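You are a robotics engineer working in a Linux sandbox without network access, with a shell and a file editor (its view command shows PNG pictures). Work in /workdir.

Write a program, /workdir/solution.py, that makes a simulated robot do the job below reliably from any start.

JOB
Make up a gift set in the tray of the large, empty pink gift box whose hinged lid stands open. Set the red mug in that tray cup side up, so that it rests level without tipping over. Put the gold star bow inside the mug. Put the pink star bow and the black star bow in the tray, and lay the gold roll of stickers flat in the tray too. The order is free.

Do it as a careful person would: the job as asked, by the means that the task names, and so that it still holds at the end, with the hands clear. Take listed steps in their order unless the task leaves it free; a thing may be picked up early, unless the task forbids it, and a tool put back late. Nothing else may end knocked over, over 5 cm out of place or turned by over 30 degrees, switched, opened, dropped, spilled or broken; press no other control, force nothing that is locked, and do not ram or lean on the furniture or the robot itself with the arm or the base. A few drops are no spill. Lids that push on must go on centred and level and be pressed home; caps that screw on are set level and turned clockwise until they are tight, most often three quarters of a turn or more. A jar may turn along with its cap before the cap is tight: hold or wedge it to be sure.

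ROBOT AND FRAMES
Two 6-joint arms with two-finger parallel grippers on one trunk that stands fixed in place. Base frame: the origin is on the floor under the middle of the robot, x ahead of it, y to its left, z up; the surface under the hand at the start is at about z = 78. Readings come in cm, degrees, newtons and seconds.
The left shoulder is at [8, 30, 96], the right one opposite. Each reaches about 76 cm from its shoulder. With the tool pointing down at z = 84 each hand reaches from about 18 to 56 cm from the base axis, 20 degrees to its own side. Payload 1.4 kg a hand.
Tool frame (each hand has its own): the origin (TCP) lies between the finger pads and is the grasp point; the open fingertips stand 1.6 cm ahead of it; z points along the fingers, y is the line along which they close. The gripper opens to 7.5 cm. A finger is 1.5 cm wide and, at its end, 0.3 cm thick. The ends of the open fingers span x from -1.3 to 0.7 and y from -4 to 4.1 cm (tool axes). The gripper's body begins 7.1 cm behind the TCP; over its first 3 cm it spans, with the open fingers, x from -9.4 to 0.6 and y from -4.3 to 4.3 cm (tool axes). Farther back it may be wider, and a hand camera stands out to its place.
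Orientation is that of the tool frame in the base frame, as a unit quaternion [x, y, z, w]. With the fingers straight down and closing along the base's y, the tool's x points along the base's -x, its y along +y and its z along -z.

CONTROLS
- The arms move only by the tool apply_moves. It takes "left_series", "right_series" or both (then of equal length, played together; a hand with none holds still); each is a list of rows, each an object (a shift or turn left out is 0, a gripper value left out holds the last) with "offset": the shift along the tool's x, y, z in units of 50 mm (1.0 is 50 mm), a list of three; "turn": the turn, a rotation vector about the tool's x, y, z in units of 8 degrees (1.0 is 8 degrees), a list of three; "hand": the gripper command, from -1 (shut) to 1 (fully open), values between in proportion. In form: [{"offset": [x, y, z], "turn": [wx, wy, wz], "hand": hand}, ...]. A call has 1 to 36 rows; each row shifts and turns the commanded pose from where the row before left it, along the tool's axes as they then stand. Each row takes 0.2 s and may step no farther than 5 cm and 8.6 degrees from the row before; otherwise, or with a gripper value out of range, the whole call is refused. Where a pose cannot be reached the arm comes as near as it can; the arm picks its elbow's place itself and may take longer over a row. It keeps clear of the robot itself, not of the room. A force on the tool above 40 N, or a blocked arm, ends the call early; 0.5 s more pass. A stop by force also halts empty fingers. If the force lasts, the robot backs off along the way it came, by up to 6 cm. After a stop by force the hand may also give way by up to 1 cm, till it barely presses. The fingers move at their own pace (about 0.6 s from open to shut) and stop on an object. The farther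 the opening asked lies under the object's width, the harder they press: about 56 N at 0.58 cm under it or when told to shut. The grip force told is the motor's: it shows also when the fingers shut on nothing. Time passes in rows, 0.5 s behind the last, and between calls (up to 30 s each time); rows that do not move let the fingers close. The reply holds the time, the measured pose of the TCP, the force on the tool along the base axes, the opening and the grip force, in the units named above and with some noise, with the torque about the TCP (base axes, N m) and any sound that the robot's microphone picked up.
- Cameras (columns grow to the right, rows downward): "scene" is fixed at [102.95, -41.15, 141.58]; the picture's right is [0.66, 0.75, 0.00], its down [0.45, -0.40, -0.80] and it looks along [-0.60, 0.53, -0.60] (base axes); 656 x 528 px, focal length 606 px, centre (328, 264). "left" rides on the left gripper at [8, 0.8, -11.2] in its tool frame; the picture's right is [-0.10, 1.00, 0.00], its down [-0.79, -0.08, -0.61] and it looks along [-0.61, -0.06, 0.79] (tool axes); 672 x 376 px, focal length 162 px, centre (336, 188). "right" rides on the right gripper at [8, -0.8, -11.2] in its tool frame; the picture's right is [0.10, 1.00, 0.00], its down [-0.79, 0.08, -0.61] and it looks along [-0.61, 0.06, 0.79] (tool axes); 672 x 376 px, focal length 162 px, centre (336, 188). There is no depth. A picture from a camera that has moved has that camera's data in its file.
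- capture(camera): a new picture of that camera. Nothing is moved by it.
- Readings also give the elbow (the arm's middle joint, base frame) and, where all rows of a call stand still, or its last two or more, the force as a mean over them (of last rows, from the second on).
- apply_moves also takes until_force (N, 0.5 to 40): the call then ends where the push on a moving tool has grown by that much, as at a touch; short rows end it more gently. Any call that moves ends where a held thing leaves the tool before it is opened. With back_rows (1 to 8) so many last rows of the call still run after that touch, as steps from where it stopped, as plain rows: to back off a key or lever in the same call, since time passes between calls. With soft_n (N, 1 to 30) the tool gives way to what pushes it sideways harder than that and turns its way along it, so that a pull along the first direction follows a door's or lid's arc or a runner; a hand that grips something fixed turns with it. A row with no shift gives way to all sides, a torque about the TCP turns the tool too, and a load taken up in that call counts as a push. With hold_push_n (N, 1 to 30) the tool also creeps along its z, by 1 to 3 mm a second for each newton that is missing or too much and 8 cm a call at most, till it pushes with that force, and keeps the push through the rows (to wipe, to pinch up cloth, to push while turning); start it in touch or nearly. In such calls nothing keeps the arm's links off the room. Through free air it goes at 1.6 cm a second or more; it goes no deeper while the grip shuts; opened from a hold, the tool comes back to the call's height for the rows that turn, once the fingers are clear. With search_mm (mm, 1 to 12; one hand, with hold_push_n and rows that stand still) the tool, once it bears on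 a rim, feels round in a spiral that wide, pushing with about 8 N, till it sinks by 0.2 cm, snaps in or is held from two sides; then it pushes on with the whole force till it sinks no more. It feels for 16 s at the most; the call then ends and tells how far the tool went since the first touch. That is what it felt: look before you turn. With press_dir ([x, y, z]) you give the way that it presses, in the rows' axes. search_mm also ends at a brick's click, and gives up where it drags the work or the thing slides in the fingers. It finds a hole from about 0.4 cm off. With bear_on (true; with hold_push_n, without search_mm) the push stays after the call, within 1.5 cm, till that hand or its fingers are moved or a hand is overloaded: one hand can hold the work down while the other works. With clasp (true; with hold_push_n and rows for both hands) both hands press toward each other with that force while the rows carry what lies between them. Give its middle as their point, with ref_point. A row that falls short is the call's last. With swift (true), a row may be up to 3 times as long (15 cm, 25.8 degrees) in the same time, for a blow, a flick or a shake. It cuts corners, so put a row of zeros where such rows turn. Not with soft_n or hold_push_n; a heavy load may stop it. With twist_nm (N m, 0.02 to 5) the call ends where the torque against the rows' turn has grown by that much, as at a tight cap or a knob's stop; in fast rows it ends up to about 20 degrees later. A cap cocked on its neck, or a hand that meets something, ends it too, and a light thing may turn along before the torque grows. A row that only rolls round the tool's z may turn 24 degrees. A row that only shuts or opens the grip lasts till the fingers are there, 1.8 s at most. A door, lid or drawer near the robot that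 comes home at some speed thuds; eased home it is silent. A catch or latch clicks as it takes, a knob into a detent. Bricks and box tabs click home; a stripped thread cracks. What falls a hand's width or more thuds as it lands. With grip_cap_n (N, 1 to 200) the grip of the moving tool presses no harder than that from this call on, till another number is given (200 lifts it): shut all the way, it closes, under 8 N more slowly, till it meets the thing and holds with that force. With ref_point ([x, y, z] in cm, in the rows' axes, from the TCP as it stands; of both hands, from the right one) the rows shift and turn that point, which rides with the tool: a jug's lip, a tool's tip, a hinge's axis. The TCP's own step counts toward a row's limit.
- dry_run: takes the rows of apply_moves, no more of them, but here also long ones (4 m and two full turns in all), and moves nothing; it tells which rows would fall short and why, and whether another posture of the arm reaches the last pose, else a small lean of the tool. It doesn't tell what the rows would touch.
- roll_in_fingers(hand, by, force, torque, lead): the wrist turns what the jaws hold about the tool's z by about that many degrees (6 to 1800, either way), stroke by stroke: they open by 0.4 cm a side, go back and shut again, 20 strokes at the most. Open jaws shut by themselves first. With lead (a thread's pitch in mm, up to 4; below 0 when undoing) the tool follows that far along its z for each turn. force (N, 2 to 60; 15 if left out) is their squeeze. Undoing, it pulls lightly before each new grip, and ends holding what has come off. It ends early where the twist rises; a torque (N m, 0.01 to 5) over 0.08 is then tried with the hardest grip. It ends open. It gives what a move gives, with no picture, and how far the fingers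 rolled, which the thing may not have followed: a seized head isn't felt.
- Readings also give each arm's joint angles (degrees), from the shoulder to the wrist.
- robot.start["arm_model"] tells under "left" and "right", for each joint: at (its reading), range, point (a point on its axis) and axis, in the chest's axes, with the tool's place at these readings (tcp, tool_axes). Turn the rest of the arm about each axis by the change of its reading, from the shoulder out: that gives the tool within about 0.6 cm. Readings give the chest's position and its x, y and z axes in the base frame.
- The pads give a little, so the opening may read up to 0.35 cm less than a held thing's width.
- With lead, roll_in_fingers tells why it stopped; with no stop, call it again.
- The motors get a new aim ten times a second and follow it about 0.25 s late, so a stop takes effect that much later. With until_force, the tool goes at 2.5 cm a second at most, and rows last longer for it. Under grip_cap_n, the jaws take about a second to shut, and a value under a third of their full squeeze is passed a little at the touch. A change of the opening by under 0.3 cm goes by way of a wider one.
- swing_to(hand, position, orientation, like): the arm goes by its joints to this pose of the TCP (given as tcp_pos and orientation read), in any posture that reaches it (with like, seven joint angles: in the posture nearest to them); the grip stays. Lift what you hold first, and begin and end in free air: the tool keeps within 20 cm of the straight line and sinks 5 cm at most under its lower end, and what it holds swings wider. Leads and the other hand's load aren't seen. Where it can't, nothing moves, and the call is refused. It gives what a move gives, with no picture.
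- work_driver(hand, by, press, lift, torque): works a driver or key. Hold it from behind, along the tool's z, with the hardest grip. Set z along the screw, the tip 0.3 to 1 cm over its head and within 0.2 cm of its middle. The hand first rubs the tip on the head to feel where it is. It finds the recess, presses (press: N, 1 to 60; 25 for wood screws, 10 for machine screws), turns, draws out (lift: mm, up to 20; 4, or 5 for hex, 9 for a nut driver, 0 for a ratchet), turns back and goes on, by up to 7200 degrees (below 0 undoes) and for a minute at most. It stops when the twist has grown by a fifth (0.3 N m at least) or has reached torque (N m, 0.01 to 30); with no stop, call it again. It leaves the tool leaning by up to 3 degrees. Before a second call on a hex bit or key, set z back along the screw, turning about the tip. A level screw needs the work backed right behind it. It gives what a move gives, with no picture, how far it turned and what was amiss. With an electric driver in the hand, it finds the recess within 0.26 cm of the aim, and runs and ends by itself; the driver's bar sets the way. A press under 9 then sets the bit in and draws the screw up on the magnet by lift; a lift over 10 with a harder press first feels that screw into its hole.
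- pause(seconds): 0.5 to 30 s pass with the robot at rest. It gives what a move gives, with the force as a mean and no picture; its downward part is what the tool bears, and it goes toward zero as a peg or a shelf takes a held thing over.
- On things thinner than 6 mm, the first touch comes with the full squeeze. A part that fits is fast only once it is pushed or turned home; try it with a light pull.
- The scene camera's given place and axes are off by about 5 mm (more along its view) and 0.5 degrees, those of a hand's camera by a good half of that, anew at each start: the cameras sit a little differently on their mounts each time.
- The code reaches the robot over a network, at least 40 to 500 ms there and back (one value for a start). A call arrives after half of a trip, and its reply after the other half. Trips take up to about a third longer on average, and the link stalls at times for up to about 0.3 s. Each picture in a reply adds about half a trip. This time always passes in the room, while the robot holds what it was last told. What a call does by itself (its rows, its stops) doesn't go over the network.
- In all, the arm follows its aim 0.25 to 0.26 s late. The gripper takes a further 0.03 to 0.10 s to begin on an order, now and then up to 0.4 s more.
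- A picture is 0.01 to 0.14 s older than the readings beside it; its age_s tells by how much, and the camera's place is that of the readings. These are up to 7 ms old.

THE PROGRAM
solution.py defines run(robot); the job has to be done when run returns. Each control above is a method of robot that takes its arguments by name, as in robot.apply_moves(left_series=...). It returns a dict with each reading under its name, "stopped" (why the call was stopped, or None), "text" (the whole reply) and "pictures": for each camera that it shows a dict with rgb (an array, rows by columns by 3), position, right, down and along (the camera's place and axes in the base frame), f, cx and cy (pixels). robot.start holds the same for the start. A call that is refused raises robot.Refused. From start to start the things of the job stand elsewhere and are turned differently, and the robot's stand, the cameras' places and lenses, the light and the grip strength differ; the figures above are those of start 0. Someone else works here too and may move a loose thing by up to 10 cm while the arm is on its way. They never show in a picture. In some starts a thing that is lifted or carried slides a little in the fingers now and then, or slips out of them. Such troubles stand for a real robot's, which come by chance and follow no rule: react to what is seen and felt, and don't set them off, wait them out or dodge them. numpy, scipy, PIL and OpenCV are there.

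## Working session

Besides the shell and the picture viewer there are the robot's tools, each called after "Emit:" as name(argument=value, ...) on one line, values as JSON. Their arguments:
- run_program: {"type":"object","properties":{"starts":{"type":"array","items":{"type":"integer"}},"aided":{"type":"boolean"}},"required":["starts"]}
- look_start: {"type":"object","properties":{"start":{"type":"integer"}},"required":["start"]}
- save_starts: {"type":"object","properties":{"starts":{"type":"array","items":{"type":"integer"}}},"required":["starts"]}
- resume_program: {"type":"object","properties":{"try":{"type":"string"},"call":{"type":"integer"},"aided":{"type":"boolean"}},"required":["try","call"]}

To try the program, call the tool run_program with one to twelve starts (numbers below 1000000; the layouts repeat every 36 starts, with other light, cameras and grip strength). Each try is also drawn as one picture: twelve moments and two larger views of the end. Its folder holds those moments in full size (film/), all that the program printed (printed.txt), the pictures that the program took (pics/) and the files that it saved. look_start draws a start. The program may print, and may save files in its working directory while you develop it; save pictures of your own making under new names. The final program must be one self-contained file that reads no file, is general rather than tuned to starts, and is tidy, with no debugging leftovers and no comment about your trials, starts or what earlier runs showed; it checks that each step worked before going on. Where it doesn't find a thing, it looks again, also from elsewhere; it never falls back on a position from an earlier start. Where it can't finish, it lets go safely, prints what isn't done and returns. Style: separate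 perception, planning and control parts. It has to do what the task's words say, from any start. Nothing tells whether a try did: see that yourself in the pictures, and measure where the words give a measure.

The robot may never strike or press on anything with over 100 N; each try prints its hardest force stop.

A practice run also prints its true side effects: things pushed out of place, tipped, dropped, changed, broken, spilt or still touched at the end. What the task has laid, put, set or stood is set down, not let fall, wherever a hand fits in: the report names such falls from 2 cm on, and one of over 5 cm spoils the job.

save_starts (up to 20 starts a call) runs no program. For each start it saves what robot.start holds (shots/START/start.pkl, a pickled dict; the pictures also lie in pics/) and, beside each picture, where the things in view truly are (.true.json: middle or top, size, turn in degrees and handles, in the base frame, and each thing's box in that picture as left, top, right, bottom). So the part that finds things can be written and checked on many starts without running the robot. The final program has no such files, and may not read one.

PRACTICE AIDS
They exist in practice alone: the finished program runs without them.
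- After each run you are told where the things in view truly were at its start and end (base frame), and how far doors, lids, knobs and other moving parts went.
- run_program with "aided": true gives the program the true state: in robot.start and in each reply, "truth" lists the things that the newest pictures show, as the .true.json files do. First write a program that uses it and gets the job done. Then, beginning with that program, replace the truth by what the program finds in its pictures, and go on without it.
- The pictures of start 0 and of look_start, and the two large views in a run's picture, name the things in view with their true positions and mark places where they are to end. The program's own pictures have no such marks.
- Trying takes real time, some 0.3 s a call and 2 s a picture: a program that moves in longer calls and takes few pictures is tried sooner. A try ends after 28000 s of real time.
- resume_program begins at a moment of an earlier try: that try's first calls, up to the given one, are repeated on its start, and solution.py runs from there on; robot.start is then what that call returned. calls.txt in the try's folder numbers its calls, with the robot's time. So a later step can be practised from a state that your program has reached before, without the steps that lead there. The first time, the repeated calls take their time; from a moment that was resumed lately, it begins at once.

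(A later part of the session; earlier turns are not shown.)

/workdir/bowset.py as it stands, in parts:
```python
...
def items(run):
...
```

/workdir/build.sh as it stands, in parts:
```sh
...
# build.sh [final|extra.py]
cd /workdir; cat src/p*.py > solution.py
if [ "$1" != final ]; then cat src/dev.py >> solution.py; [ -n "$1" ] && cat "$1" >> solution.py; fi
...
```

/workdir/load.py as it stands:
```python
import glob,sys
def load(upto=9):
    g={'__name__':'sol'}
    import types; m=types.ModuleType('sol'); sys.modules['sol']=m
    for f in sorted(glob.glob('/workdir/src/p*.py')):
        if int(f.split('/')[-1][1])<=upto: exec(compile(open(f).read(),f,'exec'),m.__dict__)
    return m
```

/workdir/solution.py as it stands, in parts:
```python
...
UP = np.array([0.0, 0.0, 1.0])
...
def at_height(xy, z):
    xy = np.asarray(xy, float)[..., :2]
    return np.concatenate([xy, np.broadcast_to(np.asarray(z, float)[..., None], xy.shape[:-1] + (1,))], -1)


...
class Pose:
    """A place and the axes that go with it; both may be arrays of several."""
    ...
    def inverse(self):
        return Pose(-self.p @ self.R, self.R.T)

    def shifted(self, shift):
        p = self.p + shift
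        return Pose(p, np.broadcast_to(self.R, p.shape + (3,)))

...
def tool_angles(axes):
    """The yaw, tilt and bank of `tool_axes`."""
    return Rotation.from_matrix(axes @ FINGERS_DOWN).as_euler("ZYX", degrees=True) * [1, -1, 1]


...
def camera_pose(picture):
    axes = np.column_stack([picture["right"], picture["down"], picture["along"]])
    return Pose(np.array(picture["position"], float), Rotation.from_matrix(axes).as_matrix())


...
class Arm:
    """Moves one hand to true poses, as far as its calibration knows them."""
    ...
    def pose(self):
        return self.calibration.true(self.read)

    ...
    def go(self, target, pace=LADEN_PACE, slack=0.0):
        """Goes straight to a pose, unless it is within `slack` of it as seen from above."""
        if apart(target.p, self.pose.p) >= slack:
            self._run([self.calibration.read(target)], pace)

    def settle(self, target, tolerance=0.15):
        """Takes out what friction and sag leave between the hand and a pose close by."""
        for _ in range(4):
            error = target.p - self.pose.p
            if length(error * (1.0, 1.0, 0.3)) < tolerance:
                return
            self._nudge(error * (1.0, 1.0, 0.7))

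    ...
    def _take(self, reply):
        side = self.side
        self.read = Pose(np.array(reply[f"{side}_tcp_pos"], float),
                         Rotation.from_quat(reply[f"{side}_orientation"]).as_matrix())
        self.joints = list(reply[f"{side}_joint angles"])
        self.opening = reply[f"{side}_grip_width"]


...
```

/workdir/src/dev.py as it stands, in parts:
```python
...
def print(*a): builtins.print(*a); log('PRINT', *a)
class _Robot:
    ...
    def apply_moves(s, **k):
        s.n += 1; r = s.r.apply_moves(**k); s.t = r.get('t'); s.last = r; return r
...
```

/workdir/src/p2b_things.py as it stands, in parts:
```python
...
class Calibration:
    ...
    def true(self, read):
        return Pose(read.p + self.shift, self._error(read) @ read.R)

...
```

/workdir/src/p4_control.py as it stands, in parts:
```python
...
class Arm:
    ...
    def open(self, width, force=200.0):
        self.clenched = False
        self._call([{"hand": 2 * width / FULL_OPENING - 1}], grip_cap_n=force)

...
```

View /workdir/v/s1202.png

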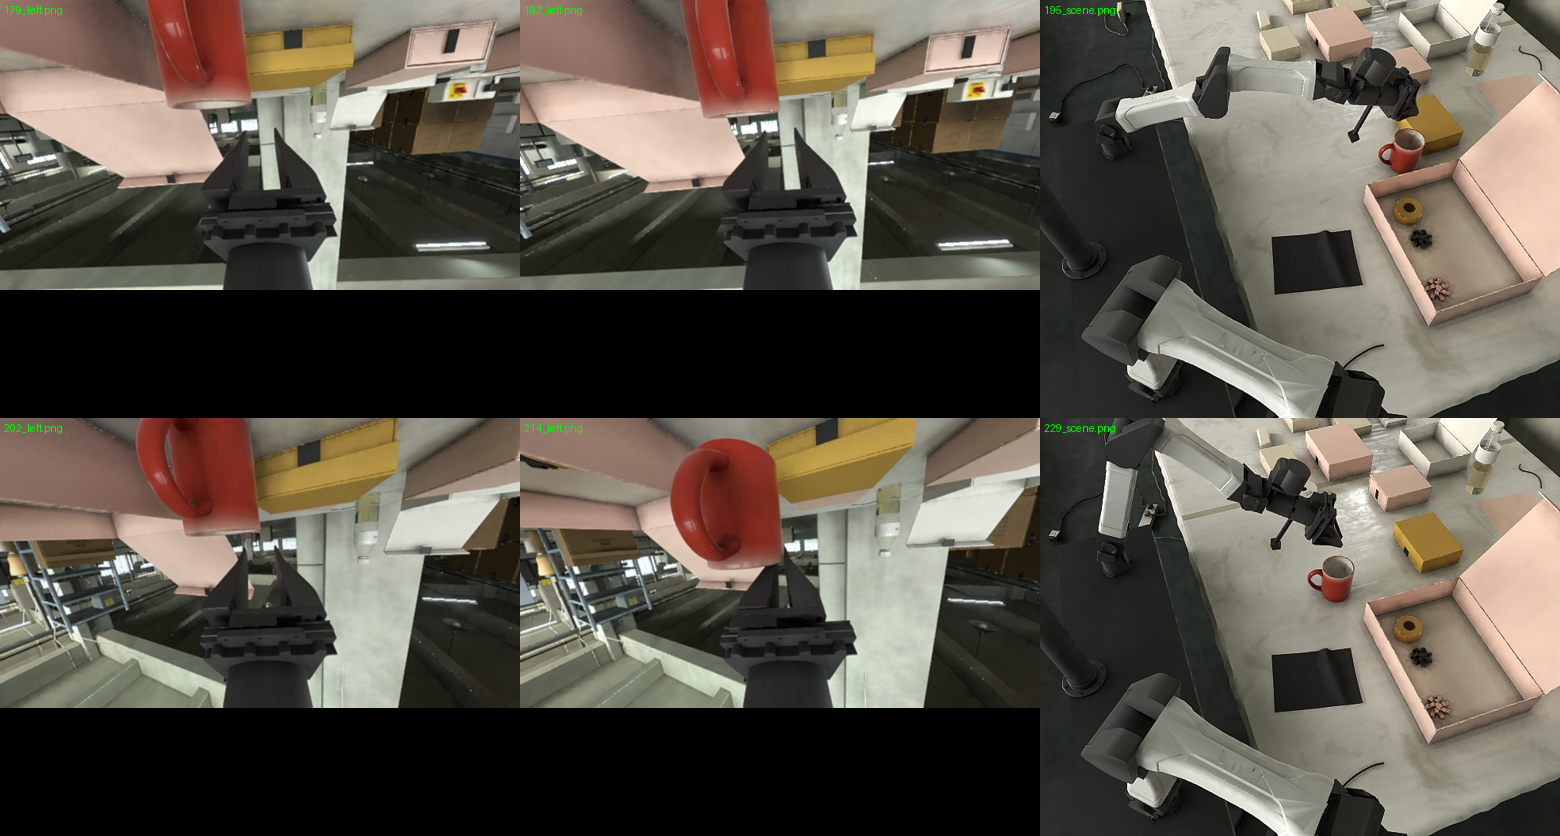

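View /workdir/v/s1124.png

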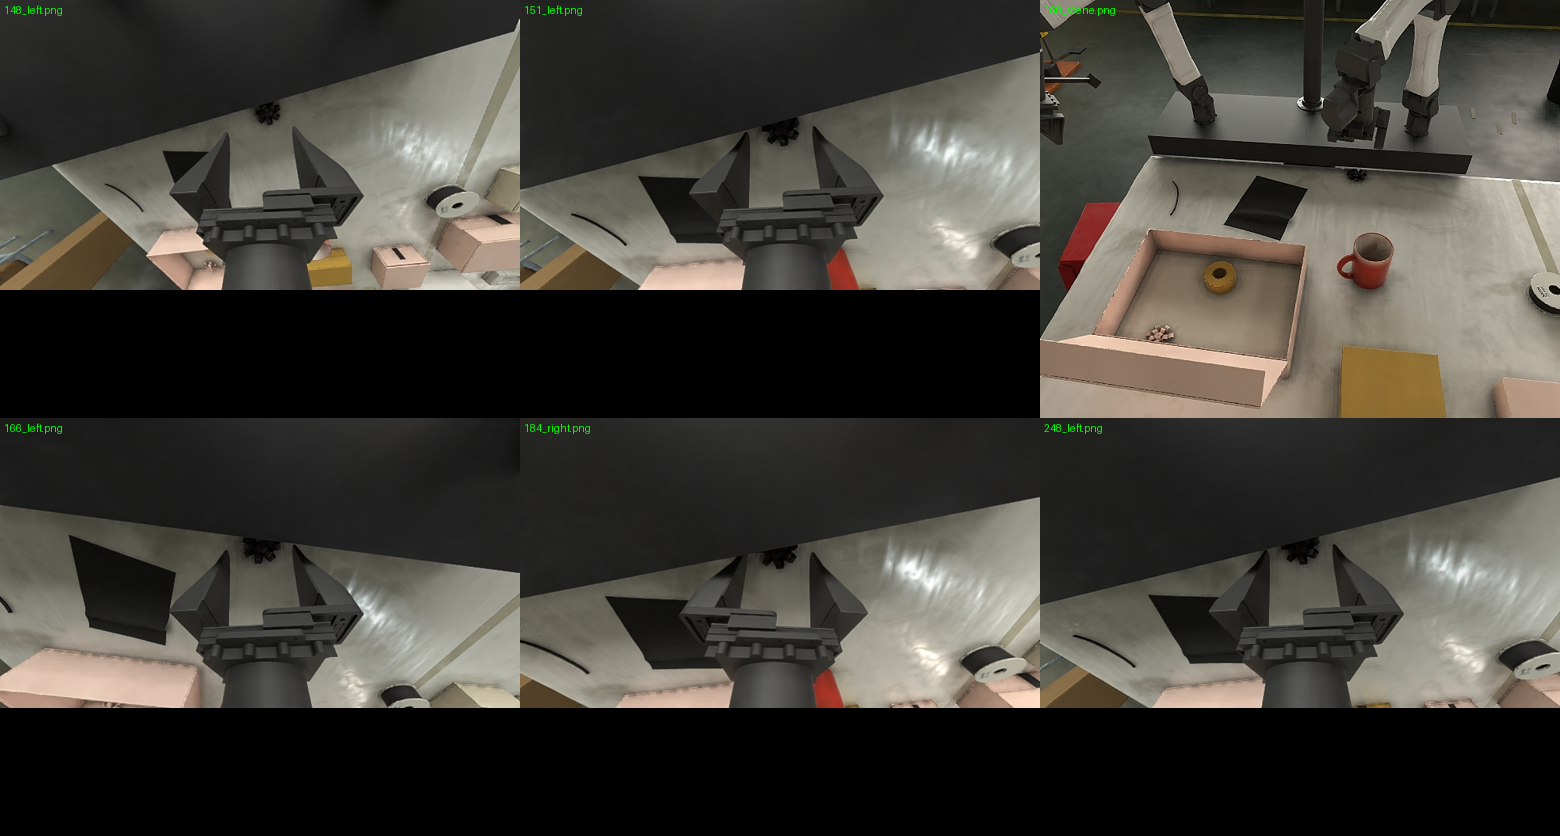

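```bash
cd /workdir && grep -n "met something" -B32 -A22 src/p5_job.py | head -150; grep -n -i "beam" src/*.py | head -40
```

```text
207-        arm.open(HANDLING[name].approach)
208-        self.travel(arm, above(world, arm.calibration, name, grasp(), planned))
209-        self.look(arm)
210-        top = above(world, arm.calibration, name, grasp(), planned)
211-        arm.go(top, slack=1.0)
212-        arm.go(hover(name, grasp()))
213-        for _ in range(3):
214-            self.look(arm)
215-            off = apart(grasp().p, arm.pose.p)
216-            arm.settle(hover(name, grasp()))
217-            if off < 0.7:
218-                break
219-        self.close_on(arm, name, grasp())
220-        self.grip, arm.bears_mug = first_grip(name, arm.side, arm.pose, world.take(name), move.rim), name == MUG
221-        self.lift(arm, hover(name, Pose(arm.pose.p, move.axes)), top.shifted(TRAIL * UP))
222-
223-    def lift(self, arm, just_clear, top):
224-        """Raises what is held, gently at first, and feels whether it stays in the fingers."""
225-        pinch = arm.opening
226-        for pose, pace in ((just_clear, FINE_PACE), (top, LADEN_PACE)):
227-            arm.go(pose, pace)
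228-            self.check_grip(arm)
229-            if arm.opening < min(DEEP_PINCH, pinch - 0.15):
230-                self.look(arm)
231-                raise Setback(f"the {self.grip.name} has slid in the fingers")
232-
233-    def close_on(self, arm, name, pose):
234-        """Lowers the fingers and shuts them. A pinch that only gets the edge of the mug's rim is made again, deeper."""
235-        for deeper in (0.0, 0.4, 0.8):
236-            if deeper:
237-                arm.open(HANDLING[name].approach)
238-            if arm.lower(pose.shifted(-deeper * UP)) > 0.8 + deeper:
239:                raise Setback(f"the fingers met something over the {name}")
240-            arm.shut(HANDLING[name].force)
241-            if name != MUG or arm.opening > DEEP_PINCH:
242-                break
243-        if name in BOWS and abs(arm.opening - KINDS[name].height) < 0.7:
244-            self.lay_flat(arm, name)
245-            raise Setback(f"the {name} stood on its edge")
246-        if not arm.holds(name):
247-            raise Setback(f"the fingers did not get the {name}")
248-
249-    def lay_flat(self, arm, name):
250-        """Leans a bow that stands on its edge in the fingers well over, and draws them out from under it."""
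251-        poses = plan_leaning(self.world, arm.calibration, name, arm.pose)
252-        if poses is None:
253-            return
254-        arm.go(arm.pose.shifted(UP), FINE_PACE)
255-        arm.go(poses[0], FINE_PACE)
256-        arm.open(LEANING_OPENING)
257-        arm.go(poses[1], FINE_PACE)
258-        self.world.tip_over(name, poses[1].outward(FINGERTIPS.mean(0)))
259-
260-    def check_grip(self, arm):
261-        if not arm.holds(self.grip.name):
--
269-            if goal == MUG and MUG not in world.things:
270-                raise Setback(f"the {MUG} is not where it was")
271-            found = plan_landing(world, arm.calibration, grip, arm.pose, goal, wish)
272-            if found is None:
273-                raise Setback(f"no place for the {name}")
274-            return found
275-
276-        def approach(spot, pose):
277-            self.travel(arm, above(world, arm.calibration, name, pose, spot))
278-            if not self.look(arm) and goal == TRAY:
279-                self.look_from_afar()
280-                self.look(arm)
281-
282-        if name == MUG:
283-            self.look(arm)
284-        spot, first = landing()
285-        approach(spot, first)
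286-        wish = wish or Pose(spot, first.R @ grip.pose.R)
287-        spot, pose = landing()
288-        if apart(pose.p, first.p) > 2.0 or length(to_vector(pose.R.T @ first.R)) > 12.0:
289-            approach(spot, pose)
290-        top = above(world, arm.calibration, name, pose, spot)
291-        arm.go(top, slack=0.7)
292-        if goal == MUG:
293-            arm.go(pose.shifted(2.0 * UP))
294-            self.look(arm)
295-            spot = landing()[0]
296-        pose = setting_pose(world, grip, spot, pose.R)
297-        arm.go(pose.shifted(2.0 * UP))
298-        arm.settle(pose.shifted(2.0 * UP), 0.15 if goal == MUG else 0.25)
299-        self.check_grip(arm)
300-        if arm.lower(pose) > (1.2 if goal == TRAY else 1.5):
301:            raise Setback(f"the {name} met something on its way down")
302-        self.let_go(arm, goal)
303-        arm.go(top.shifted(TRAIL * UP))
304-        self.look(arm)
305-
306-    def let_go(self, arm, goal):
307-        if arm.bears_mug:
308-            arm.rest_mug()
309-        name, placed = self.grip.name, arm.pose @ self.grip.pose
310-        arm.open(HANDLING[name].release)
311-        self.grip = None
312-        self.world.put(name, placed, goal)
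313-        if goal == MUG:
314-            self.narrow_fingers(arm, name)
315-        arm.go(hover(name, arm.pose), FINE_PACE)
316-
317-    @staticmethod
318-    def narrow_fingers(arm, name):
319-        """Keeps the fingers from jamming in the mug's mouth, unless what they let go is still between them."""
320-        arm.open(KINDS[name].radius, HANDLING[name].force)
321-        if arm.opening > HANDLING[name].widths[0]:
322-            arm.open(HANDLING[name].release)
323-
src/p1_geom.py:220:# The robot's own beam, and its shoulders and mast as posts (place, radius, top).
src/p1_geom.py:221:BEAM = (Pose(np.array([5.6, 0.0, 83.0]), np.eye(3)), np.array([10.8, 43.0, 3.3]))
src/p2c_world.py:42:        return [BEAM] + [(self.box @ frame, half) for frame, half in BOX_SLABS if self.box is not None]
src/p2c_world.py:164:            view.screen_body(np.vstack([at_height(foot + radius * RIM[::9], z) for z in (BEAM[0].p[2], top)]))
src/p3_planning.py:187:    """How much of a thing the robot's own beam hides from the hand's camera."""
src/p3_planning.py:190:    return (slab_depth(eyes, sights, *BEAM) < 1.0).mean(-1)
src/p3_planning.py:213:    alive = np.isfinite(total) & (slab_distance(feet, *BEAM) < length(CAMERA_IN_TOOL))
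```

```bash
cd /workdir && for n in 151_left 166_left 184_right 248_left 274_left; do python3 -c "
import json;d=json.load(open('runs/069_start1124/pics/$n.json'));print('$n',{k:d[k] for k in d if k in ('position','along','right','down')})"; done; head -30 replay.py
```

```text
151_left {'position': [14.3, 16.38, 95.69], 'right': [0.3362, 0.9417, -0.0145], 'down': [0.8627, -0.3018, 0.4058], 'along': [0.3777, -0.149, -0.9138]}
166_left {'position': [13.77, 14.14, 95.5], 'right': [-0.0511, 0.9987, -0.0003], 'down': [0.9117, 0.0468, 0.4081], 'along': [0.4076, 0.0206, -0.913]}
184_right {'position': [15.76, 14.56, 94.87], 'right': [0.209, 0.9772, -0.0392], 'down': [0.9143, -0.181, 0.3625], 'along': [0.3472, -0.1115, -0.9311]}
248_left {'position': [14.04, 15.83, 95.45], 'right': [0.3146, 0.9491, 0.0153], 'down': [0.8632, -0.2927, 0.4112], 'along': [0.3948, -0.1161, -0.9114]}
274_left {'position': [13.74, 14.36, 96.0], 'right': [-0.0212, 0.9998, -0.0027], 'down': [0.91, 0.0204, 0.4142], 'along': [0.4142, 0.0063, -0.9102]}
import pickle, sys, numpy as np, json, glob
from load import load
from PIL import Image
S=load(9); np.set_printoptions(suppress=True,linewidth=200,precision=2)
def states(run):
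    d=glob.glob(f'runs/{run}*')[0]
    return d, pickle.load(open(d+'/states.pkl','rb'))
def build(blob):
    s=pickle.loads(blob); W=S.World(); P=lambda d: S.Pose(d['p'],d['R'])
    W.box=s['box'] and P(s['box']); W.things={k:P(v) for k,v in s['things'].items()}; W.handle=s['handle']; W.held=s['held']; W.bow_let_go=s['bow_let_go']; W.bow_seen_in_mug=s['bow_seen']
    W.fallen=s.get('fallen') and P(s['fallen']); W.mug_left_at=s.get('left_at')
    if s.get('clutter') is not None: W.clutter=s['clutter'].astype(np.float32)/255
    else: W.clutter[:]=0
    A={}
    for side,a in s['arms'].items():
        arm=S.Arm.__new__(S.Arm); arm.side=side; arm.read=P(a['read']); arm.command=arm.read; arm.opening=a['opening']; arm.told_mount=P(a['told'])
        arm.calibration=S.Calibration(side,P(a['mount']),a['twist'],a['shift'],a['known']); arm.mount_fitted=a['fitted']; A[side]=arm
    grip=s['grip'] and P(s['grip'])
    return W,A,grip
def at(run,n,after=True):
    d,st=states(run)
    for e in st:
        if e[0]==n: return d,e,build(e[3] if after else e[2])
def pic_file(d,n,side):
    st=pickle.load(open(d+'/states.pkl','rb'))
    if n==0: return f'{d}/pics/000_{side}.png'
    k=[e[0] for e in st if e[0]>0].index(n)
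    return [f for f in sorted(glob.glob(f'{d}/pics/*.png'),key=lambda f:int(f.split('/')[-1].split('_')[0])) if '/000_' not in f][k]
def picture(d,n,side):
    f=pic_file(d,n,side); c=json.load(open(f[:-4]+'.json'))
```

```bash
cd /workdir && sed -n 1,300p src/p3_planning.py
```

```text
# ======================================================================================
# Planning
# ======================================================================================

@dataclass(frozen=True)
class Handling:
    """How the fingers take a thing."""
    tip_height: float   # of the fingertips over the thing's foot
    approach: float     # opening on the way down
    widths: tuple       # openings that tell that it is held
    release: float      # opening to let go
    force: float
    slant: float        # how far off level it may be set down


HANDLING = {
    MUG: Handling(7.0, 3.2, (0.15, 1.8), 2.4, 200.0, 0.0),
    ROLL: Handling(0.9, FULL_OPENING, (5.7, 6.8), FULL_OPENING, 30.0, 15.0),
    **{bow: Handling(0.4, FULL_OPENING, (4.2, 5.5), 6.0, 25.0, 30.0) for bow in BOWS},
}
FINGERTIPS = np.array([[-0.9, 0.0, 1.6], [0.6, 0.0, 1.6]])
TILTS = np.array([-15.0, 0, 10, 20, 25, 30, 35, 40, 45, 50, 55, 60, 65, 70, 75])
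YAWS = np.array([-90.0, -60, -40, -20, 0, 20, 40, 60, 90])
TRAVEL_Z = 91.5
TRAIL = 2.5   # by which the hand may hang under its aim while it rises or draws back
MUG_SLANT = 9.0   # from which the mug rights itself, if it has swung in the fingers and cannot be set down level
LEANING_OPENING = 3.2   # to let go of a bow that is held on its edge
STOP_COST = 1.5
ROOMY = 8.0
# Heights over the tray's floor at which a small thing may be let go where the hand cannot get lower, and their costs.
DROPS, DROP_COSTS = (0.0, 1.0, 1.65, 3.0), (0.0, 0.9, 2.2, 16.0)


@dataclass
class Grip:
    """A thing in the fingers."""
    name: str
    side: str
    pose: Pose   # of the thing, in the tool frame
    rim: int     # which side of the mug is pinched

    def spheres(self):
        kind = KINDS[self.name]
        rings = [at_height((kind.radius - 0.9) * RIM[::9], z) for z in np.arange(0.9, kind.height, 3.8)]
        return np.column_stack([self.pose.outward(np.vstack(rings)), np.full(8 * len(rings), 0.9)])


@dataclass
class Move:
    """One hand takes one thing to a place in the tray, on the table or over the mug."""
    name: str
    side: str
    axes: np.ndarray   # of the tool as it takes the thing
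    rim: int
    goal: str
    wish: Pose         # of the thing as it is set down
    cost: float


# ---- Room and reach ------------------------------------------------------------------

def room(world, points, ignore=()):
    """The distance from points to the nearest thing, wall or part of the robot's stand, up to ROOMY."""
    posts = POSTS + [(pose.p, KINDS[name].radius, pose.p[2] + KINDS[name].height)
                     for name, pose in world.things.items() if name not in ignore]
    if MUG in world.things and "handle" not in ignore:
        bearings = world.handle_bearings()
        bearings = bearings[np.unique(np.linspace(0, len(bearings) - 1, 8).astype(int))]
        on_handle = world.things[MUG].outward(handle_points(bearings)[:, :4].reshape(-1, 3))
        posts += [(point, 0.6, point[2] + 0.6) for point in on_handle]
    if world.fallen and MUG not in ignore:
        radius = KINDS[MUG].radius
        posts += [(middle, radius, middle[2] + radius) for middle in world.fallen.outward(np.outer((2.0, 7.5), UP))]
    flat = points.reshape(-1, 3)
    x, y, z = np.ascontiguousarray(flat.T, np.float32)
    distance = np.full(len(flat), ROOMY)

    def near(low, high):
        low, high = np.float32(low - ROOMY), np.float32(high + ROOMY)
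        return np.flatnonzero((z < high[2]) & (x > low[0]) & (x < high[0]) & (y > low[1]) & (y < high[1]))

    for frame, half in world.slabs():
        extent = np.abs(frame.R) @ half
        index = near(frame.p - extent, frame.p + extent)
        distance[index] = np.minimum(distance[index], slab_distance(flat[index], frame, half))
    for foot, radius, top in posts:
        index = near(foot - radius, at_height(foot + radius, top))
        distance[index] = np.minimum(distance[index], post_distance(flat[index], foot, radius, top))
    return distance.reshape(points.shape[:-1])


def clearance(world, poses, spheres, ignore=()):
    """The least gap round spheres that ride on the tool. The table counts for those behind the fingers."""
    centres = poses.outward(spheres[:, :3])
    gap = room(world, centres, ignore)
    gap = np.where(spheres[:, 2] < -5.0, np.minimum(gap, centres[..., 2] - TABLE_Z - 0.3), gap)
    return (gap - spheres[:, 3]).min(-1)


def gap_cost(gap):
    return np.where(gap < 0.1, np.inf, 3.0 * ramp(gap, 2.2, 0.4) ** 2 + 20.0 * ramp(gap, 0.5, 0.1))


def reach_cost(calibration, poses):
    joints, spare = inverse_kinematics(calibration.side, calibration.read(poses))
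    margin = joint_margin(joints)
    cost = 1.5 * ramp(spare, 3.2, 0.6) ** 2 + 5.0 * ramp(spare, 0.8, LEAST_SPARE) + ramp(margin, 10.0, 0.0) ** 2
    return np.where((spare < LEAST_SPARE) | (margin < 0.0), np.inf, cost)


# ---- Poses at a thing ----------------------------------------------------------------

def rim_sides(name):
    return np.array([1, -1] if name == MUG else [0])


def rim_depths():
    """For each of TILTS, how deep the fingers can straddle the mug's wall before the inner one meets the rim."""
    z = np.linspace(FINGER[0, 0], -4.0, 57)
    edges = np.vstack([np.column_stack([np.interp(-z, -FINGER[:, 0], FINGER[:, k]), 0 * z, z]) for k in (1, 2)])
    ahead, _, height = np.moveaxis(tool_axes(0.0, TILTS) @ (edges - GRIP_POINT).T, 1, 0)
    return np.where(np.abs(ahead) > 2.6, height - height.min(1, keepdims=True), np.inf).min(1)


RIM_DEPTHS = rim_depths()
SHALLOWNESS = (np.maximum(2.2 - RIM_DEPTHS, 0.0) / 1.1) ** 3


def tip_height(name, axes):
    """Of the fingertips over the foot of a thing that they hold."""
    if name != MUG:
        return HANDLING[name].tip_height
    tilt = np.degrees(np.arctan2(-axes[..., 2, 0], -axes[..., 2, 2]))
    return np.maximum(HANDLING[MUG].tip_height, KINDS[MUG].height - np.interp(tilt, TILTS, RIM_DEPTHS))


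def grasp_pose(name, foot, axes, rim):
    """The tool with these axes about a thing that stands on `foot`; the mug is pinched at its rim."""
    beside = (KINDS[MUG].radius - MUG_WALL / 2) * np.asarray(rim)[..., None] * axes[..., 1]
    height = foot[..., 2] + tip_height(name, axes) - (axes[..., 2, :] @ FINGERTIPS.T).min(-1)
    return Pose(at_height(foot + beside - axes @ GRIP_POINT, height), axes)


def first_grip(name, side, tool, pose, rim):
    """The grip on a thing that stands at `pose`, once the pads have squared it between them."""
    held = Pose(tool.p, tool_axes(*tool_angles(tool.R)[:2])).inverse() @ pose
    held.p[1] = -rim * (KINDS[MUG].radius - MUG_WALL / 2)
    return Grip(name, side, held, rim)


def setting_pose(world, grip, foot, axes):
    """The tool with these axes where the held thing's foot is at `foot`, or as low as the ground allows."""
    kind = KINDS[grip.name]
    lowest = (np.vstack([grip.pose.outward(kind.radius * RIM), FINGERTIPS]) @ axes[2]).min()
    height = max(foot[2] - axes[2] @ grip.pose.p, world.on_ground(foot)[2] - lowest)
    return Pose(at_height(foot - axes @ grip.pose.outward(UP * min(kind.height / 2, 1.5)), height), axes)


def levelled(axes, grip):
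    """The nearest axes of the tool at which the held thing is upright."""
    up = axes @ grip.pose.R[:, 2]
    return from_vector(unit(np.cross(up, UP)) * np.degrees(np.arccos(np.clip(up[2], -1, 1)))) @ axes


def hover(name, pose):
    """Straight over a grasp, with the fingertips just clear of the thing's top."""
    return pose.shifted(np.multiply.outer(KINDS[name].height - tip_height(name, pose.R) + 1.3, UP))


def above(world, calibration, name, poses, feet):
    """Where the tool comes down from: high enough to look, and to lift a thing over the tray's wall.

    Near the end of the arm's reach, that is a little closer to the shoulder for small things.
    """
    rise = np.where(world.in_tray(feet) & (feet[..., 2] < TABLE_Z + 2), BOX_HEIGHT + 1.8, 3.0)
    tops = Pose(at_height(poses.p, np.maximum(poses.p[..., 2] + rise, TRAVEL_Z)), poses.R)
    if name == MUG:
        return tops
    joints, spare = inverse_kinematics(calibration.side, calibration.read(tops))
    pull = np.clip(3.0 - spare, 0.0, 0.3 * (tops.p[..., 2] - poses.p[..., 2]))
    return tops.shifted(-pull[..., None] * heading(joints[..., 0]))


def hidden_share(name, poses, feet):
    """How much of a thing the robot's own beam hides from the hand's camera."""
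    eyes = poses.outward(CAMERA_IN_TOOL[None])
    sights = feet[:, None] + at_height(KINDS[name].radius * RIM[::6], 1.0) - eyes
    return (slab_depth(eyes, sights, *BEAM) < 1.0).mean(-1)


def rate_poses(world, calibration, name, feet, opening, ignore):
    """The cost of having the tool at a thing on each of `feet`, indexed [foot, yaw, tilt, rim side].

    The tool's yaw is counted from the arm's own bearing to the thing.
    """
    side, rims = calibration.side, rim_sides(name)
    cost = np.full((len(feet), len(YAWS), len(TILTS), len(rims)), np.inf)
    farthest = 52.0 + 26.0 * np.sin(np.radians(TILTS)) * np.cos(np.radians(YAWS[:, None])) + 3.0 * (name == MUG)
    index = np.nonzero((apart(feet, SWING_AXIS[side])[:, None, None, None] < farthest[..., None]) & (cost > 0))
    feet, yaw, tilt = feet[index[0]], YAWS[index[1]], TILTS[index[2]]
    poses = grasp_pose(name, feet, tool_axes(bearing(feet - SWING_AXIS[side]) + yaw, tilt), rims[index[3]])
    total = ((tilt - 20) / 40) ** 2 + 0.6 * (yaw / 60) ** 2
    if name == MUG:
        total += np.where(world.in_tray(feet), 4.0, 1.5) * SHALLOWNESS[index[2]]
    tips = poses.outward(FINGERTIPS + np.outer((-0.5, 0.5), (0.0, opening, 0.0)))
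    total[(world.in_tray(tips) != world.in_tray(feet)[:, None]).any(-1)] = np.inf   # astride the tray's wall
    tops = above(world, calibration, name, poses, feet)
    total += np.maximum(reach_cost(calibration, poses), reach_cost(calibration, tops))
    alive = np.isfinite(total)
    total[alive] += gap_cost(clearance(world, poses[alive], gripper_spheres(opening), ignore))
    alive = np.isfinite(total) & (slab_distance(feet, *BEAM) < length(CAMERA_IN_TOOL))
    total[alive] += 6.0 * hidden_share(name, hover(name, poses[alive]), feet[alive]) ** 2
    alive = np.isfinite(total) & ~world.in_tray(feet) & (feet[:, 2] < TABLE_Z + 2)
    if name != MUG and alive.any():
        swept = grid((-1.0, 0.5), np.linspace(-1, 1, 17) * (FULL_OPENING / 2 + 0.4), (1.4,))
        swept = swept[np.abs(swept[:, 1]) > KINDS[name].radius]
        total[alive] += 2.0 * world.clutter_at(poses[alive].outward(swept)).mean(-1)
    cost[index] = total
    return cost


def grasp_cost(world, calibration, name, pose):
    gap = clearance(world, pose, gripper_spheres(HANDLING[name].approach), (name,))
    return reach_cost(calibration, pose) + gap_cost(gap)


def option_axes(side, foot, yaw, tilt):
    """The tool's axes for indices of `rate_poses`."""
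    return tool_axes(bearing(foot - SWING_AXIS[side]) + YAWS[yaw], TILTS[tilt])


def slanted(name, held):
    """The costs of holding a thing at each tilt, if it need not stay quite level."""
    slant = np.abs(TILTS - TILTS[:, None]) / (HANDLING[name].slant + 1.0)
    return (held[:, :, None] + np.where(slant > 1, np.inf, slant ** 2)[..., None]).min(1)


def only(shape, *index):
    """Costs that allow just one choice."""
    costs = np.full(shape, np.inf)
    costs[index] = 0.0
    return costs


class Places:
    """The ways in which one hand can take a thing from each of several spots, or set it down there.

    Costs of its standing are indexed [spot, turn] and costs of its being held [turn, tilt, rim side];
    the turn of a held thing counts from the tool's yaw. Only the mug, with its handle, has more than one turn.
    """

    def __init__(self, world, calibration, name, spots, goal=None):
        self.name, self.side, self.spots = name, calibration.side, spots
        self.turns = np.arange(len(RIM) if name == MUG else 1)
        self.yaws = self.turn_of(bearing(spots - SWING_AXIS[self.side])[:, None] + YAWS)
        self.standing = np.zeros((len(spots), len(self.turns)))
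        self.holding = np.zeros((len(self.turns), 1, len(rim_sides(name))))
        if goal is None:
            self.cost = rate_poses(world, calibration, name, spots, HANDLING[name].approach, (name,))
            axes = tool_axes(bearing(spots[0] - SWING_AXIS[self.side]) + YAWS[:, None], TILTS)
            for missed in world.missed_axes(name):
                self.cost += 5.0 * ramp((axes * missed).sum((-2, -1)), 2.5, 3.0)[..., None]
            return
        ignore = (name, MUG, "handle") if MUG in (name, goal) else (name,)
        self.cost = rate_poses(world, calibration, name, spots, HANDLING[name].release, ignore)
        if goal != MUG:
            gap = room(world, spots + UP, ignore) - KINDS[name].radius
            drop = np.interp(spots[:, 2] - world.on_ground(spots)[:, 2], DROPS, DROP_COSTS)
            self.standing += (gap_cost(gap - 0.2) + drop)[:, None]
        if name == MUG:
            handles = bearing(RIM)[:, None] + world.handle_bearings()
            gaps = room(world, spots[:, None, None] + handle_points(bearing(RIM))[:, [2, 3, 5]], ignore).min(-1)
            self.standing += gap_cost(gaps[:, self.turn_of(handles)].min(-1) - 1.0)
            from_pinch = np.abs(wrap(handles[..., None] - 90.0 * rim_sides(name))).min(1)
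            self.holding += np.where(from_pinch < 50.0, np.inf, 0.0)[:, None] if goal == TABLE else 0.0

    def turn_of(self, degrees):
        return np.rint(np.asarray(degrees) * len(RIM) / 360.0).astype(int) % len(self.turns)

    def to_hand(self, standing):
        """The least costs of being held, given those of standing here."""
        turns = (self.turns + self.yaws[..., None]) % len(self.turns)
        ways = np.take_along_axis((standing + self.standing)[:, None], turns, 2)
        return (ways[..., None, None] + self.cost[:, :, None]).min((0, 1))

    def from_hand(self, held):
        """The least costs of standing here, given those of being held."""
        ways = held[(self.turns - self.yaws[..., None]) % len(self.turns)]
        return (ways + self.cost[:, :, None]).min((1, 3, 4)) + self.standing

    def hand_spheres(self, spot):
        """The room that the hand takes at these spots, in its best pose there."""
        yaw, tilt, rim = np.unravel_index(self.cost[spot].reshape(len(spot), -1).argmin(1), self.cost.shape[1:])
        feet, spheres = self.spots[spot], gripper_spheres(HANDLING[self.name].release)
        poses = grasp_pose(self.name, feet, option_axes(self.side, feet, yaw, tilt), rim_sides(self.name)[rim])
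        return np.dstack([poses.outward(spheres[:, :3]), np.tile(spheres[:, 3], (len(spot), 1))])
```

```bash
cd /workdir && sed -n 195,250p src/p1_geom.py; grep -n "def lower" -A32 src/p4*.py; sed -n 1,60p src/p2c_world.py
```

```text
                     for z, low, high, thick in FINGER])


def chain(first, last, radius, spacing):
    """Spheres (x, y, z, radius) along a line."""
    count = int(np.ceil(length(np.subtract(last, first)) / spacing)) + 1
    return np.column_stack([np.linspace(first, last, count), np.full(count, radius)])


def gripper_spheres(opening):
    """Spheres that stand for the fingers, the gripper's body, the wrist and the hand camera."""
    spheres = []
    for z in (1.3, 0.4, -0.6, -1.8, -3.2, -4.7, -6.2):
        low, high, thick = (np.interp(-z, -FINGER[:, 0], FINGER[:, k]) for k in (1, 2, 3))
        radius = max(0.3, thick / 2)
        for sign in (1, -1):
            y = sign * (opening / 2 + thick - radius)
            spheres.append(chain((high - radius, y, z), (low + radius, y, z), radius, 4.5))
    spheres += [chain((x, -3.0, -8.0), (x, 3.0, -8.0), 1.6, 3.0) for x in (-0.8, -8.8)]
    spheres.append([[-4.4, 0, -12, 3.6], [-4.4, 0, -17, 3.6], [-10, 0, -17.5, 5.0]])
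    spheres.append(chain((0, 0, -11.8), CAMERA_IN_TOOL - (2, 0, 0), 0.9, 1.7))
    spheres += [[[*(CAMERA_IN_TOOL + (0, y, 0)), 1.6]] for y in (-0.8, 0.8)]
    return np.vstack(spheres)


# The robot's own beam, and its shoulders and mast as posts (place, radius, top).
BEAM = (Pose(np.array([5.6, 0.0, 83.0]), np.eye(3)), np.array([10.8, 43.0, 3.3]))
POSTS = [(SWING_AXIS["left"], 5.5, 104.0), (SWING_AXIS["right"], 5.5, 104.0), (np.zeros(3), 5.0, 170.0)]


def slab_distance(points, frame, half):
    return length(np.maximum(np.abs(frame.inward(points)) - half, 0.0))


def post_distance(points, foot, radius, top):
    beside = np.maximum(apart(points, foot) - radius, 0.0)
    return np.hypot(beside, np.maximum(points[..., 2] - top, 0.0))


def slab_depth(origin, rays, frame, half):
    """How many ray lengths away each ray meets a slab (infinite if it does not)."""
    start, way = frame.inward(origin), rays @ frame.R
    way = np.where(np.abs(way) < 1e-9, 1e-9, way)
    low, high = (-half - start) / way, (half - start) / way
    enter, leave = np.minimum(low, high).max(-1), np.maximum(low, high).min(-1)
    return np.where((enter < leave) & (enter > 0), enter, np.inf)
78:    def lower(self, target):
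79-        """Goes down to a pose in short steps, stopping where it meets something; tells the height left."""
80-        friction = 0.7 + 0.02 * apart(target.p, SWING_AXIS[self.side]) + 0.5 * self.bears_mug
81-        most_lag = max(friction, self.read.p[2] - self.aim.p[2] + 1.1)
82-        for _ in range(20):
83-            error = target.p - self.pose.p
84-            if error[2] > -0.12 or self.read.p[2] - self.aim.p[2] > most_lag:
85-                break
86-            self._nudge(at_height(0.7 * error * (np.abs(error) > 0.08), 0.0), min(-error[2], 1.0))
87-        return self.pose.p[2] - target.p[2]
88-
89-    def rest_mug(self):
90-        """Stops bearing the mug's weight, so that the ground takes it."""
91-        self.bears_mug = False
92-        self._run([Pose(at_height(self.aim.p, self.read.p[2] - 0.6), self.aim.R)], FINE_PACE / 2)
93-
94-    def open(self, width, force=200.0):
95-        self.clenched = False
96-        self._call([{"hand": 2 * width / FULL_OPENING - 1}], grip_cap_n=force)
97-
98-    def shut(self, force):
99-        self.clenched = True
100-        self._call([{"hand": -1.0}], grip_cap_n=force)
101-        for _ in range(3):
102-            before = self.opening
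103-            self._call([{}])
104-            if abs(self.opening - before) < 0.08:
105-                return
106-
107-    def _nudge(self, shift, drop=0.0):
108-        """Shifts the aim by the three big joints alone, which does not stir up the wrist's friction, and lowers it."""
109-        joints = inverse_kinematics(self.side, self.aim)[0]
110-        axes = np.array([UP, *[heading(joints[0] + 90.0)] * 2])


# ---- What is known of the table ------------------------------------------------------

TRAY, TABLE = "tray", "table"
CELL = 0.5
CELLS = at_height(grid(*(np.arange(axis[0], axis[-1], CELL) for axis in WORK_AREA)), TABLE_Z).reshape(
    len(np.arange(WORK_AREA[0][0], WORK_AREA[0][-1], CELL)), -1, 3)
CLOSE_RANGE = 30.0   # of a hand's camera, within which it is trusted over the scene camera
SLACK = 4.5          # by which two cameras may differ about one place


def hand_range(view):
    """How far off a hand's camera sees the table steeply enough."""
    return min(2.2 * (view.eye.p[2] - TABLE_Z), view.reach)


class World:
    """The box, the things and the free table, as last seen."""

    def __init__(self):
        self.box = None
        self.things = {}                   # name: pose of the middle of its foot
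        self.handle = np.zeros(len(RIM))   # evidence for the handle's direction in the mug's own frame
        self.fallen = None                 # pose of the mug's foot while it lies on its side, and not among the things
        self.mug_left_at = None            # where the mug last left the fingers or escaped them
        self.held = None
        self.unseen = set()                # things that have been put down and not been seen since
        self.faint = set()                 # bows that have only been made out dimly, from afar
        self.handled = set()               # things that have been in the fingers
        self.dropped = set()               # things that have slipped out of them and not been set down since
        self.strayed = set()               # bows that have gone missing since, and may lie upside down
        self.bow_let_go = None             # where the gold bow may have left the mug unnoticed
        self.bow_seen_in_mug = False
        self.decoys = {name: [] for name in KINDS}
        self.misses = []                   # grasps that failed: name, place, tool axes
        self.taken_from = []               # places on the table where things have been picked up
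        self.stops_made = dict.fromkeys(KINDS, 0)
        self.clutter = np.full(CELLS.shape[:2], 0.5, np.float32)

    def slabs(self):
        return [BEAM] + [(self.box @ frame, half) for frame, half in BOX_SLABS if self.box is not None]

    def in_tray(self, points, margin=0.0):
        return (np.abs(self.box.inward(points)[..., :2]) < BOX_HALF - BOX_WALL - margin).all(-1)

    def on_ground(self, points):
        return at_height(points, TABLE_Z + TRAY_FLOOR * self.in_tray(at_height(points, TABLE_Z)))

    def surely_table(self, points):
        """Whether points lie between the box and places where things stand or stood."""
        corners = self.box.outward(at_height(grid((-1, 1), (-1, 1)) * (BOX_HALF - 4.0), 0.0))
        places = np.vstack([corners, *self.taken_from, *(pose.p for pose in self.things.values())])
        edges = ConvexHull(places[:, :2]).equations
        return (points[:, :2] @ edges[:, :2].T + edges[:, 2] < 0.5).all(1)

    def is_done(self, name):
        """Whether a thing is where it belongs. A mug that has fallen there is not trusted to rest level."""
        if name == GOLD_BOW:
            return self.bow_let_go is not None and name not in self.things
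```

```bash
cd /workdir && python3 - <<'E'
import json,glob
for f in glob.glob('shots/8/pics/*scene*.true.json'):
    d=json.load(open(f)); 
    for t in (d if isinstance(d,list) else d.get('things',d)):
        s=str(t)
        if 'bow' in s: print(s[:200])
E
sed -n 1,78p src/p4*.py; sed -n 107,175p src/p4*.py; grep -n "def tool_axes" -A10 src/p1_geom.py; grep -n "GRIP_POINT\s*=" src/*.py
```

```text
{'name': 'star bow', 'centre': [29.6, 29.4, 78.9], 'size': [5.2, 5.2, 1.9], 'yaw': -9.0, 'tilt': 0, 'foot_top_z': [78.0, 79.9], 'box': [427, 232, 454, 253]}
{'name': 'star bow', 'centre': [30.2, 12.8, 78.9], 'size': [5.2, 5.2, 1.9], 'yaw': -113.0, 'tilt': 0, 'foot_top_z': [78.0, 79.9], 'box': [354, 258, 380, 280]}
{'name': 'star bow', 'centre': [18.8, 14.3, 78.9], 'size': [5.2, 5.2, 1.9], 'yaw': -105.0, 'tilt': 0, 'foot_top_z': [78.0, 79.9], 'box': [338, 217, 363, 237]}


# ======================================================================================
# Control
# ======================================================================================

ROW_SHIFT, ROW_TURN, ROWS_PER_CALL = 5.0, 8.0, 36   # the units and the limit of apply_moves
FREE_PACE, LADEN_PACE, FINE_PACE = 4.0, 2.5, 1.2    # cm a row
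TURN_PACE, BEND_PACE = 6.5, 5.0                     # degrees a row, of the tool and of the elbow
EASY_BEND = 50.0                                    # under which the hand strays unless the elbow goes slower
LEAST_LEVER = 7.0                                   # damps corrections that the joints have little lever for
MUG_SAG = 0.00062                                   # radians that a joint gives for each cm of the mug's lever


class Setback(Exception):
    """A step did not go as planned."""


class Arm:
    """Moves one hand to true poses, as far as its calibration knows them."""

    def __init__(self, robot, side):
        self.robot, self.side = robot, side
        self._take(robot.start)
        self.aim = self.command = self.read   # the command is the aim, raised against the sag of a load
        self.adrift = False                   # whether the robot's own commanded pose may differ from ours
        self.clenched = self.bears_mug = False
        self.told_mount = self.read.inverse() @ camera_pose(robot.start["pictures"][side])
        self.calibration = Calibration(side, self.told_mount)
        self.mount_fitted = False
        self.bearing_looks = 0

    @property
    def pose(self):
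        return self.calibration.true(self.read)

    def holds(self, name):
        low, high = HANDLING[name].widths
        return self.clenched and low < self.opening < high

    def view(self, picture=None):
        """What the hand's camera sees, with the gripper masked."""
        view = View(picture or self.robot.capture(camera=self.side)["pictures"][self.side])
        self.read = view.eye @ self.told_mount.inverse()
        if not self.mount_fitted and self.opening > FULL_OPENING - 0.2:
            mount = fit_mount(view, self.read, self.opening)
            if mount is not None:
                self.calibration.mount, self.mount_fitted = mount, True
        view.eye = self.pose @ self.calibration.mount
        view.block_gripper(self.pose, self.opening, 2 if self.mount_fitted else 6)
        return view

    def follow(self, path, pace):
        """Runs along a dense path through free air."""
        if self.adrift:
            self._anchor()
        path = self.calibration.read(path)
        corners = [self.aim]
        for k in range(len(path.p)):
            if k == len(path.p) - 1 or self._steps(corners[-1], path[k + 1], pace) > 1:
                corners.append(path[k])
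        self._run(corners[1:], pace)
        self._anchor()

    def go(self, target, pace=LADEN_PACE, slack=0.0):
        """Goes straight to a pose, unless it is within `slack` of it as seen from above."""
        if apart(target.p, self.pose.p) >= slack:
            self._run([self.calibration.read(target)], pace)

    def settle(self, target, tolerance=0.15):
        """Takes out what friction and sag leave between the hand and a pose close by."""
        for _ in range(4):
            error = target.p - self.pose.p
            if length(error * (1.0, 1.0, 0.3)) < tolerance:
                return
            self._nudge(error * (1.0, 1.0, 0.7))

    def lower(self, target):
    def _nudge(self, shift, drop=0.0):
        """Shifts the aim by the three big joints alone, which does not stir up the wrist's friction, and lowers it."""
        joints = inverse_kinematics(self.side, self.aim)[0]
        axes = np.array([UP, *[heading(joints[0] + 90.0)] * 2])
        sweeps = np.cross(axes, self.aim.p - [SWING_AXIS[self.side], *arm_points(self.side, joints)[:2]])
        turns = np.linalg.solve(sweeps @ sweeps.T + LEAST_LEVER ** 2 * np.eye(3), sweeps @ shift)
        tipping = from_vector(np.degrees(turns @ axes))
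        self._run([Pose(self.aim.p + turns @ sweeps - drop * UP, tipping @ self.aim.R)], FINE_PACE)

    def _steps(self, first, last, pace):
        """How many rows a short way should take."""
        before, after = (inverse_kinematics(self.side, pose)[0][..., 2] - ELBOW_STRAIGHT for pose in (first, last))
        bend_pace = BEND_PACE * np.clip(before * after / EASY_BEND ** 2, 0.1, 1.0)
        spin = length(to_vector(np.swapaxes(first.R, -1, -2) @ last.R))
        return np.max([length(last.p - first.p) / pace, spin / TURN_PACE, np.abs(after - before) / bend_pace], 0)

    def _split(self, first, last, pace):
        """The shift and the turn of each row of a straight way."""
        shift, spin = last.p - first.p, to_vector(first.R.T @ last.R)
        shares = np.linspace(0.0, 1.0, 25)
        line = Pose(first.p + np.outer(shares, shift), first.R @ from_vector(np.outer(shares, spin)))
        steps = np.r_[0.0, np.cumsum(self._steps(line[:-1], line[1:], pace))]
        count = max(int(np.ceil(steps[-1] - 0.05)), 1)
        ends = np.interp(np.linspace(0.0, steps[-1], count + 1), steps, shares)
        return [(share * shift, share * spin) for share in np.diff(ends)]

    def _command_for(self, aim):
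        """The pose to ask for: raised against the mug's weight, and within reach."""
        if self.bears_mug:
            levers = aim.p - arm_points(self.side, inverse_kinematics(self.side, aim)[0])[:3]
            lifts = MUG_SAG * np.cross(levers, UP)
            aim = Pose(aim.p + np.cross(lifts, levers).sum(0), from_vector(np.degrees(lifts.sum(0))) @ aim.R)
        return within_reach(self.side, aim)

    def _anchor(self):
        """Makes the robot's commanded pose and ours the same again."""
        orientation = Rotation.from_matrix(self.command.R).as_quat().tolist()
        try:
            self._take(self.robot.swing_to(hand=self.side, position=self.command.p.tolist(),
                                           orientation=orientation, like=self.joints))
            self.adrift = False
        except self.robot.Refused:
            self.adrift = True

    def _run(self, aims, pace):
        rows, last = [], self.command
        for corner in map(self._command_for, aims):
            for shift, spin in self._split(last, corner, pace):
                rows.append({"offset": (shift @ last.R / ROW_SHIFT).tolist(), "turn": (spin / ROW_TURN).tolist()})
                last = Pose(last.p + shift, last.R @ from_vector(spin))
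        self.aim, self.command = aims[-1], last
        for first in range(0, len(rows), ROWS_PER_CALL):
            if not self._call(rows[first:first + ROWS_PER_CALL]):
                break

    def _call(self, rows, **options):
        """Sends rows; tells whether all were within reach."""
        try:
            reply = self.robot.apply_moves(**{f"{self.side}_series": rows}, **options)
            self._take(reply)
            trouble, short = reply["stopped"], any("out of reach" in key for key in reply)
        except self.robot.Refused as refusal:
            trouble, short = str(refusal), True
        if trouble or short:
            self.bears_mug &= self.holds(MUG)
            self.aim, self.command, self.adrift = self.read, self._command_for(self.read), True
        if trouble:
            raise Setback(f"the {self.side} arm was stopped: {trouble}")
        return not short
135:def tool_axes(yaw, tilt, bank=0.0):
136-    """Fingers down, tipped toward the bearing `yaw` by `tilt`; with no bank they close along a level line."""
137-    return turn(2, yaw) @ turn(1, -np.asarray(tilt, float)) @ turn(0, bank) @ FINGERS_DOWN
138-
139-
140-def tool_angles(axes):
141-    """The yaw, tilt and bank of `tool_axes`."""
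142-    return Rotation.from_matrix(axes @ FINGERS_DOWN).as_euler("ZYX", degrees=True) * [1, -1, 1]
143-
144-
145-def inverse_kinematics(side, pose):
src/p1_geom.py:189:GRIP_POINT = np.array([-0.3, 0.0, 0.6])
```

```bash
cd /workdir && python3 - <<'E'
import json
src=open('final_v6.py').read()
cams={n:json.load(open(f'runs/069_start1124/pics/{n}.json')) for n in ('151_left','166_left','274_left')}
cams={n:{k:c[k] for k in ('position','right','down','along')} for n,c in cams.items()}
src+=f'''

CAMS={cams!r}
def run(robot):
    np.set_printoptions(suppress=True,precision=2)
    arm=Arm(robot,"left")
    for n,c in CAMS.items():
        read=camera_pose(c) @ arm.told_mount.inverse()
        read=Pose(read.p,Rotation.from_matrix(read.R).as_matrix())
        print(n,read.p,tool_angles(read.R))
        arm.go(Pose(at_height(arm.pose.p,94),arm.pose.R))
        arm.go(Pose(at_height(read.p,94),read.R))
        arm.go(read); arm.settle(read)
        print(" at",arm.read.p,"aim",arm.aim.p)
        for dx in (0,-0.5,-1.0,-1.5,-2.0):
            rows=[{{"offset":(np.array([dx,0,0])@arm.command.R/5).tolist()}}]+[{{"offset":(np.array([0,0,-1.0])@arm.command.R/5).tolist()}}]*3
            print(" dry",dx,robot.dry_run(left_series=rows)["text"][:260].replace("\\n"," | "))
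        for k in range(4):
            r=robot.apply_moves(left_series=[{{"offset":(np.array([0,0,-0.8])@arm.command.R/5).tolist()}}])
            arm._take(r); arm.command=arm.aim=arm.command.shifted(-0.8*UP)
            print("  ",arm.read.p,"aim",arm.aim.p,r["left_ft_force"],[x for x in r if not x.startswith(("left_","right_","chest")) and x not in("t","text","pictures","truth","stopped")])
    arm.go(Pose(at_height(arm.pose.p,94),arm.pose.R))
'''
open('solution.py','w').write(src)
E
```

```text
(no output)
```

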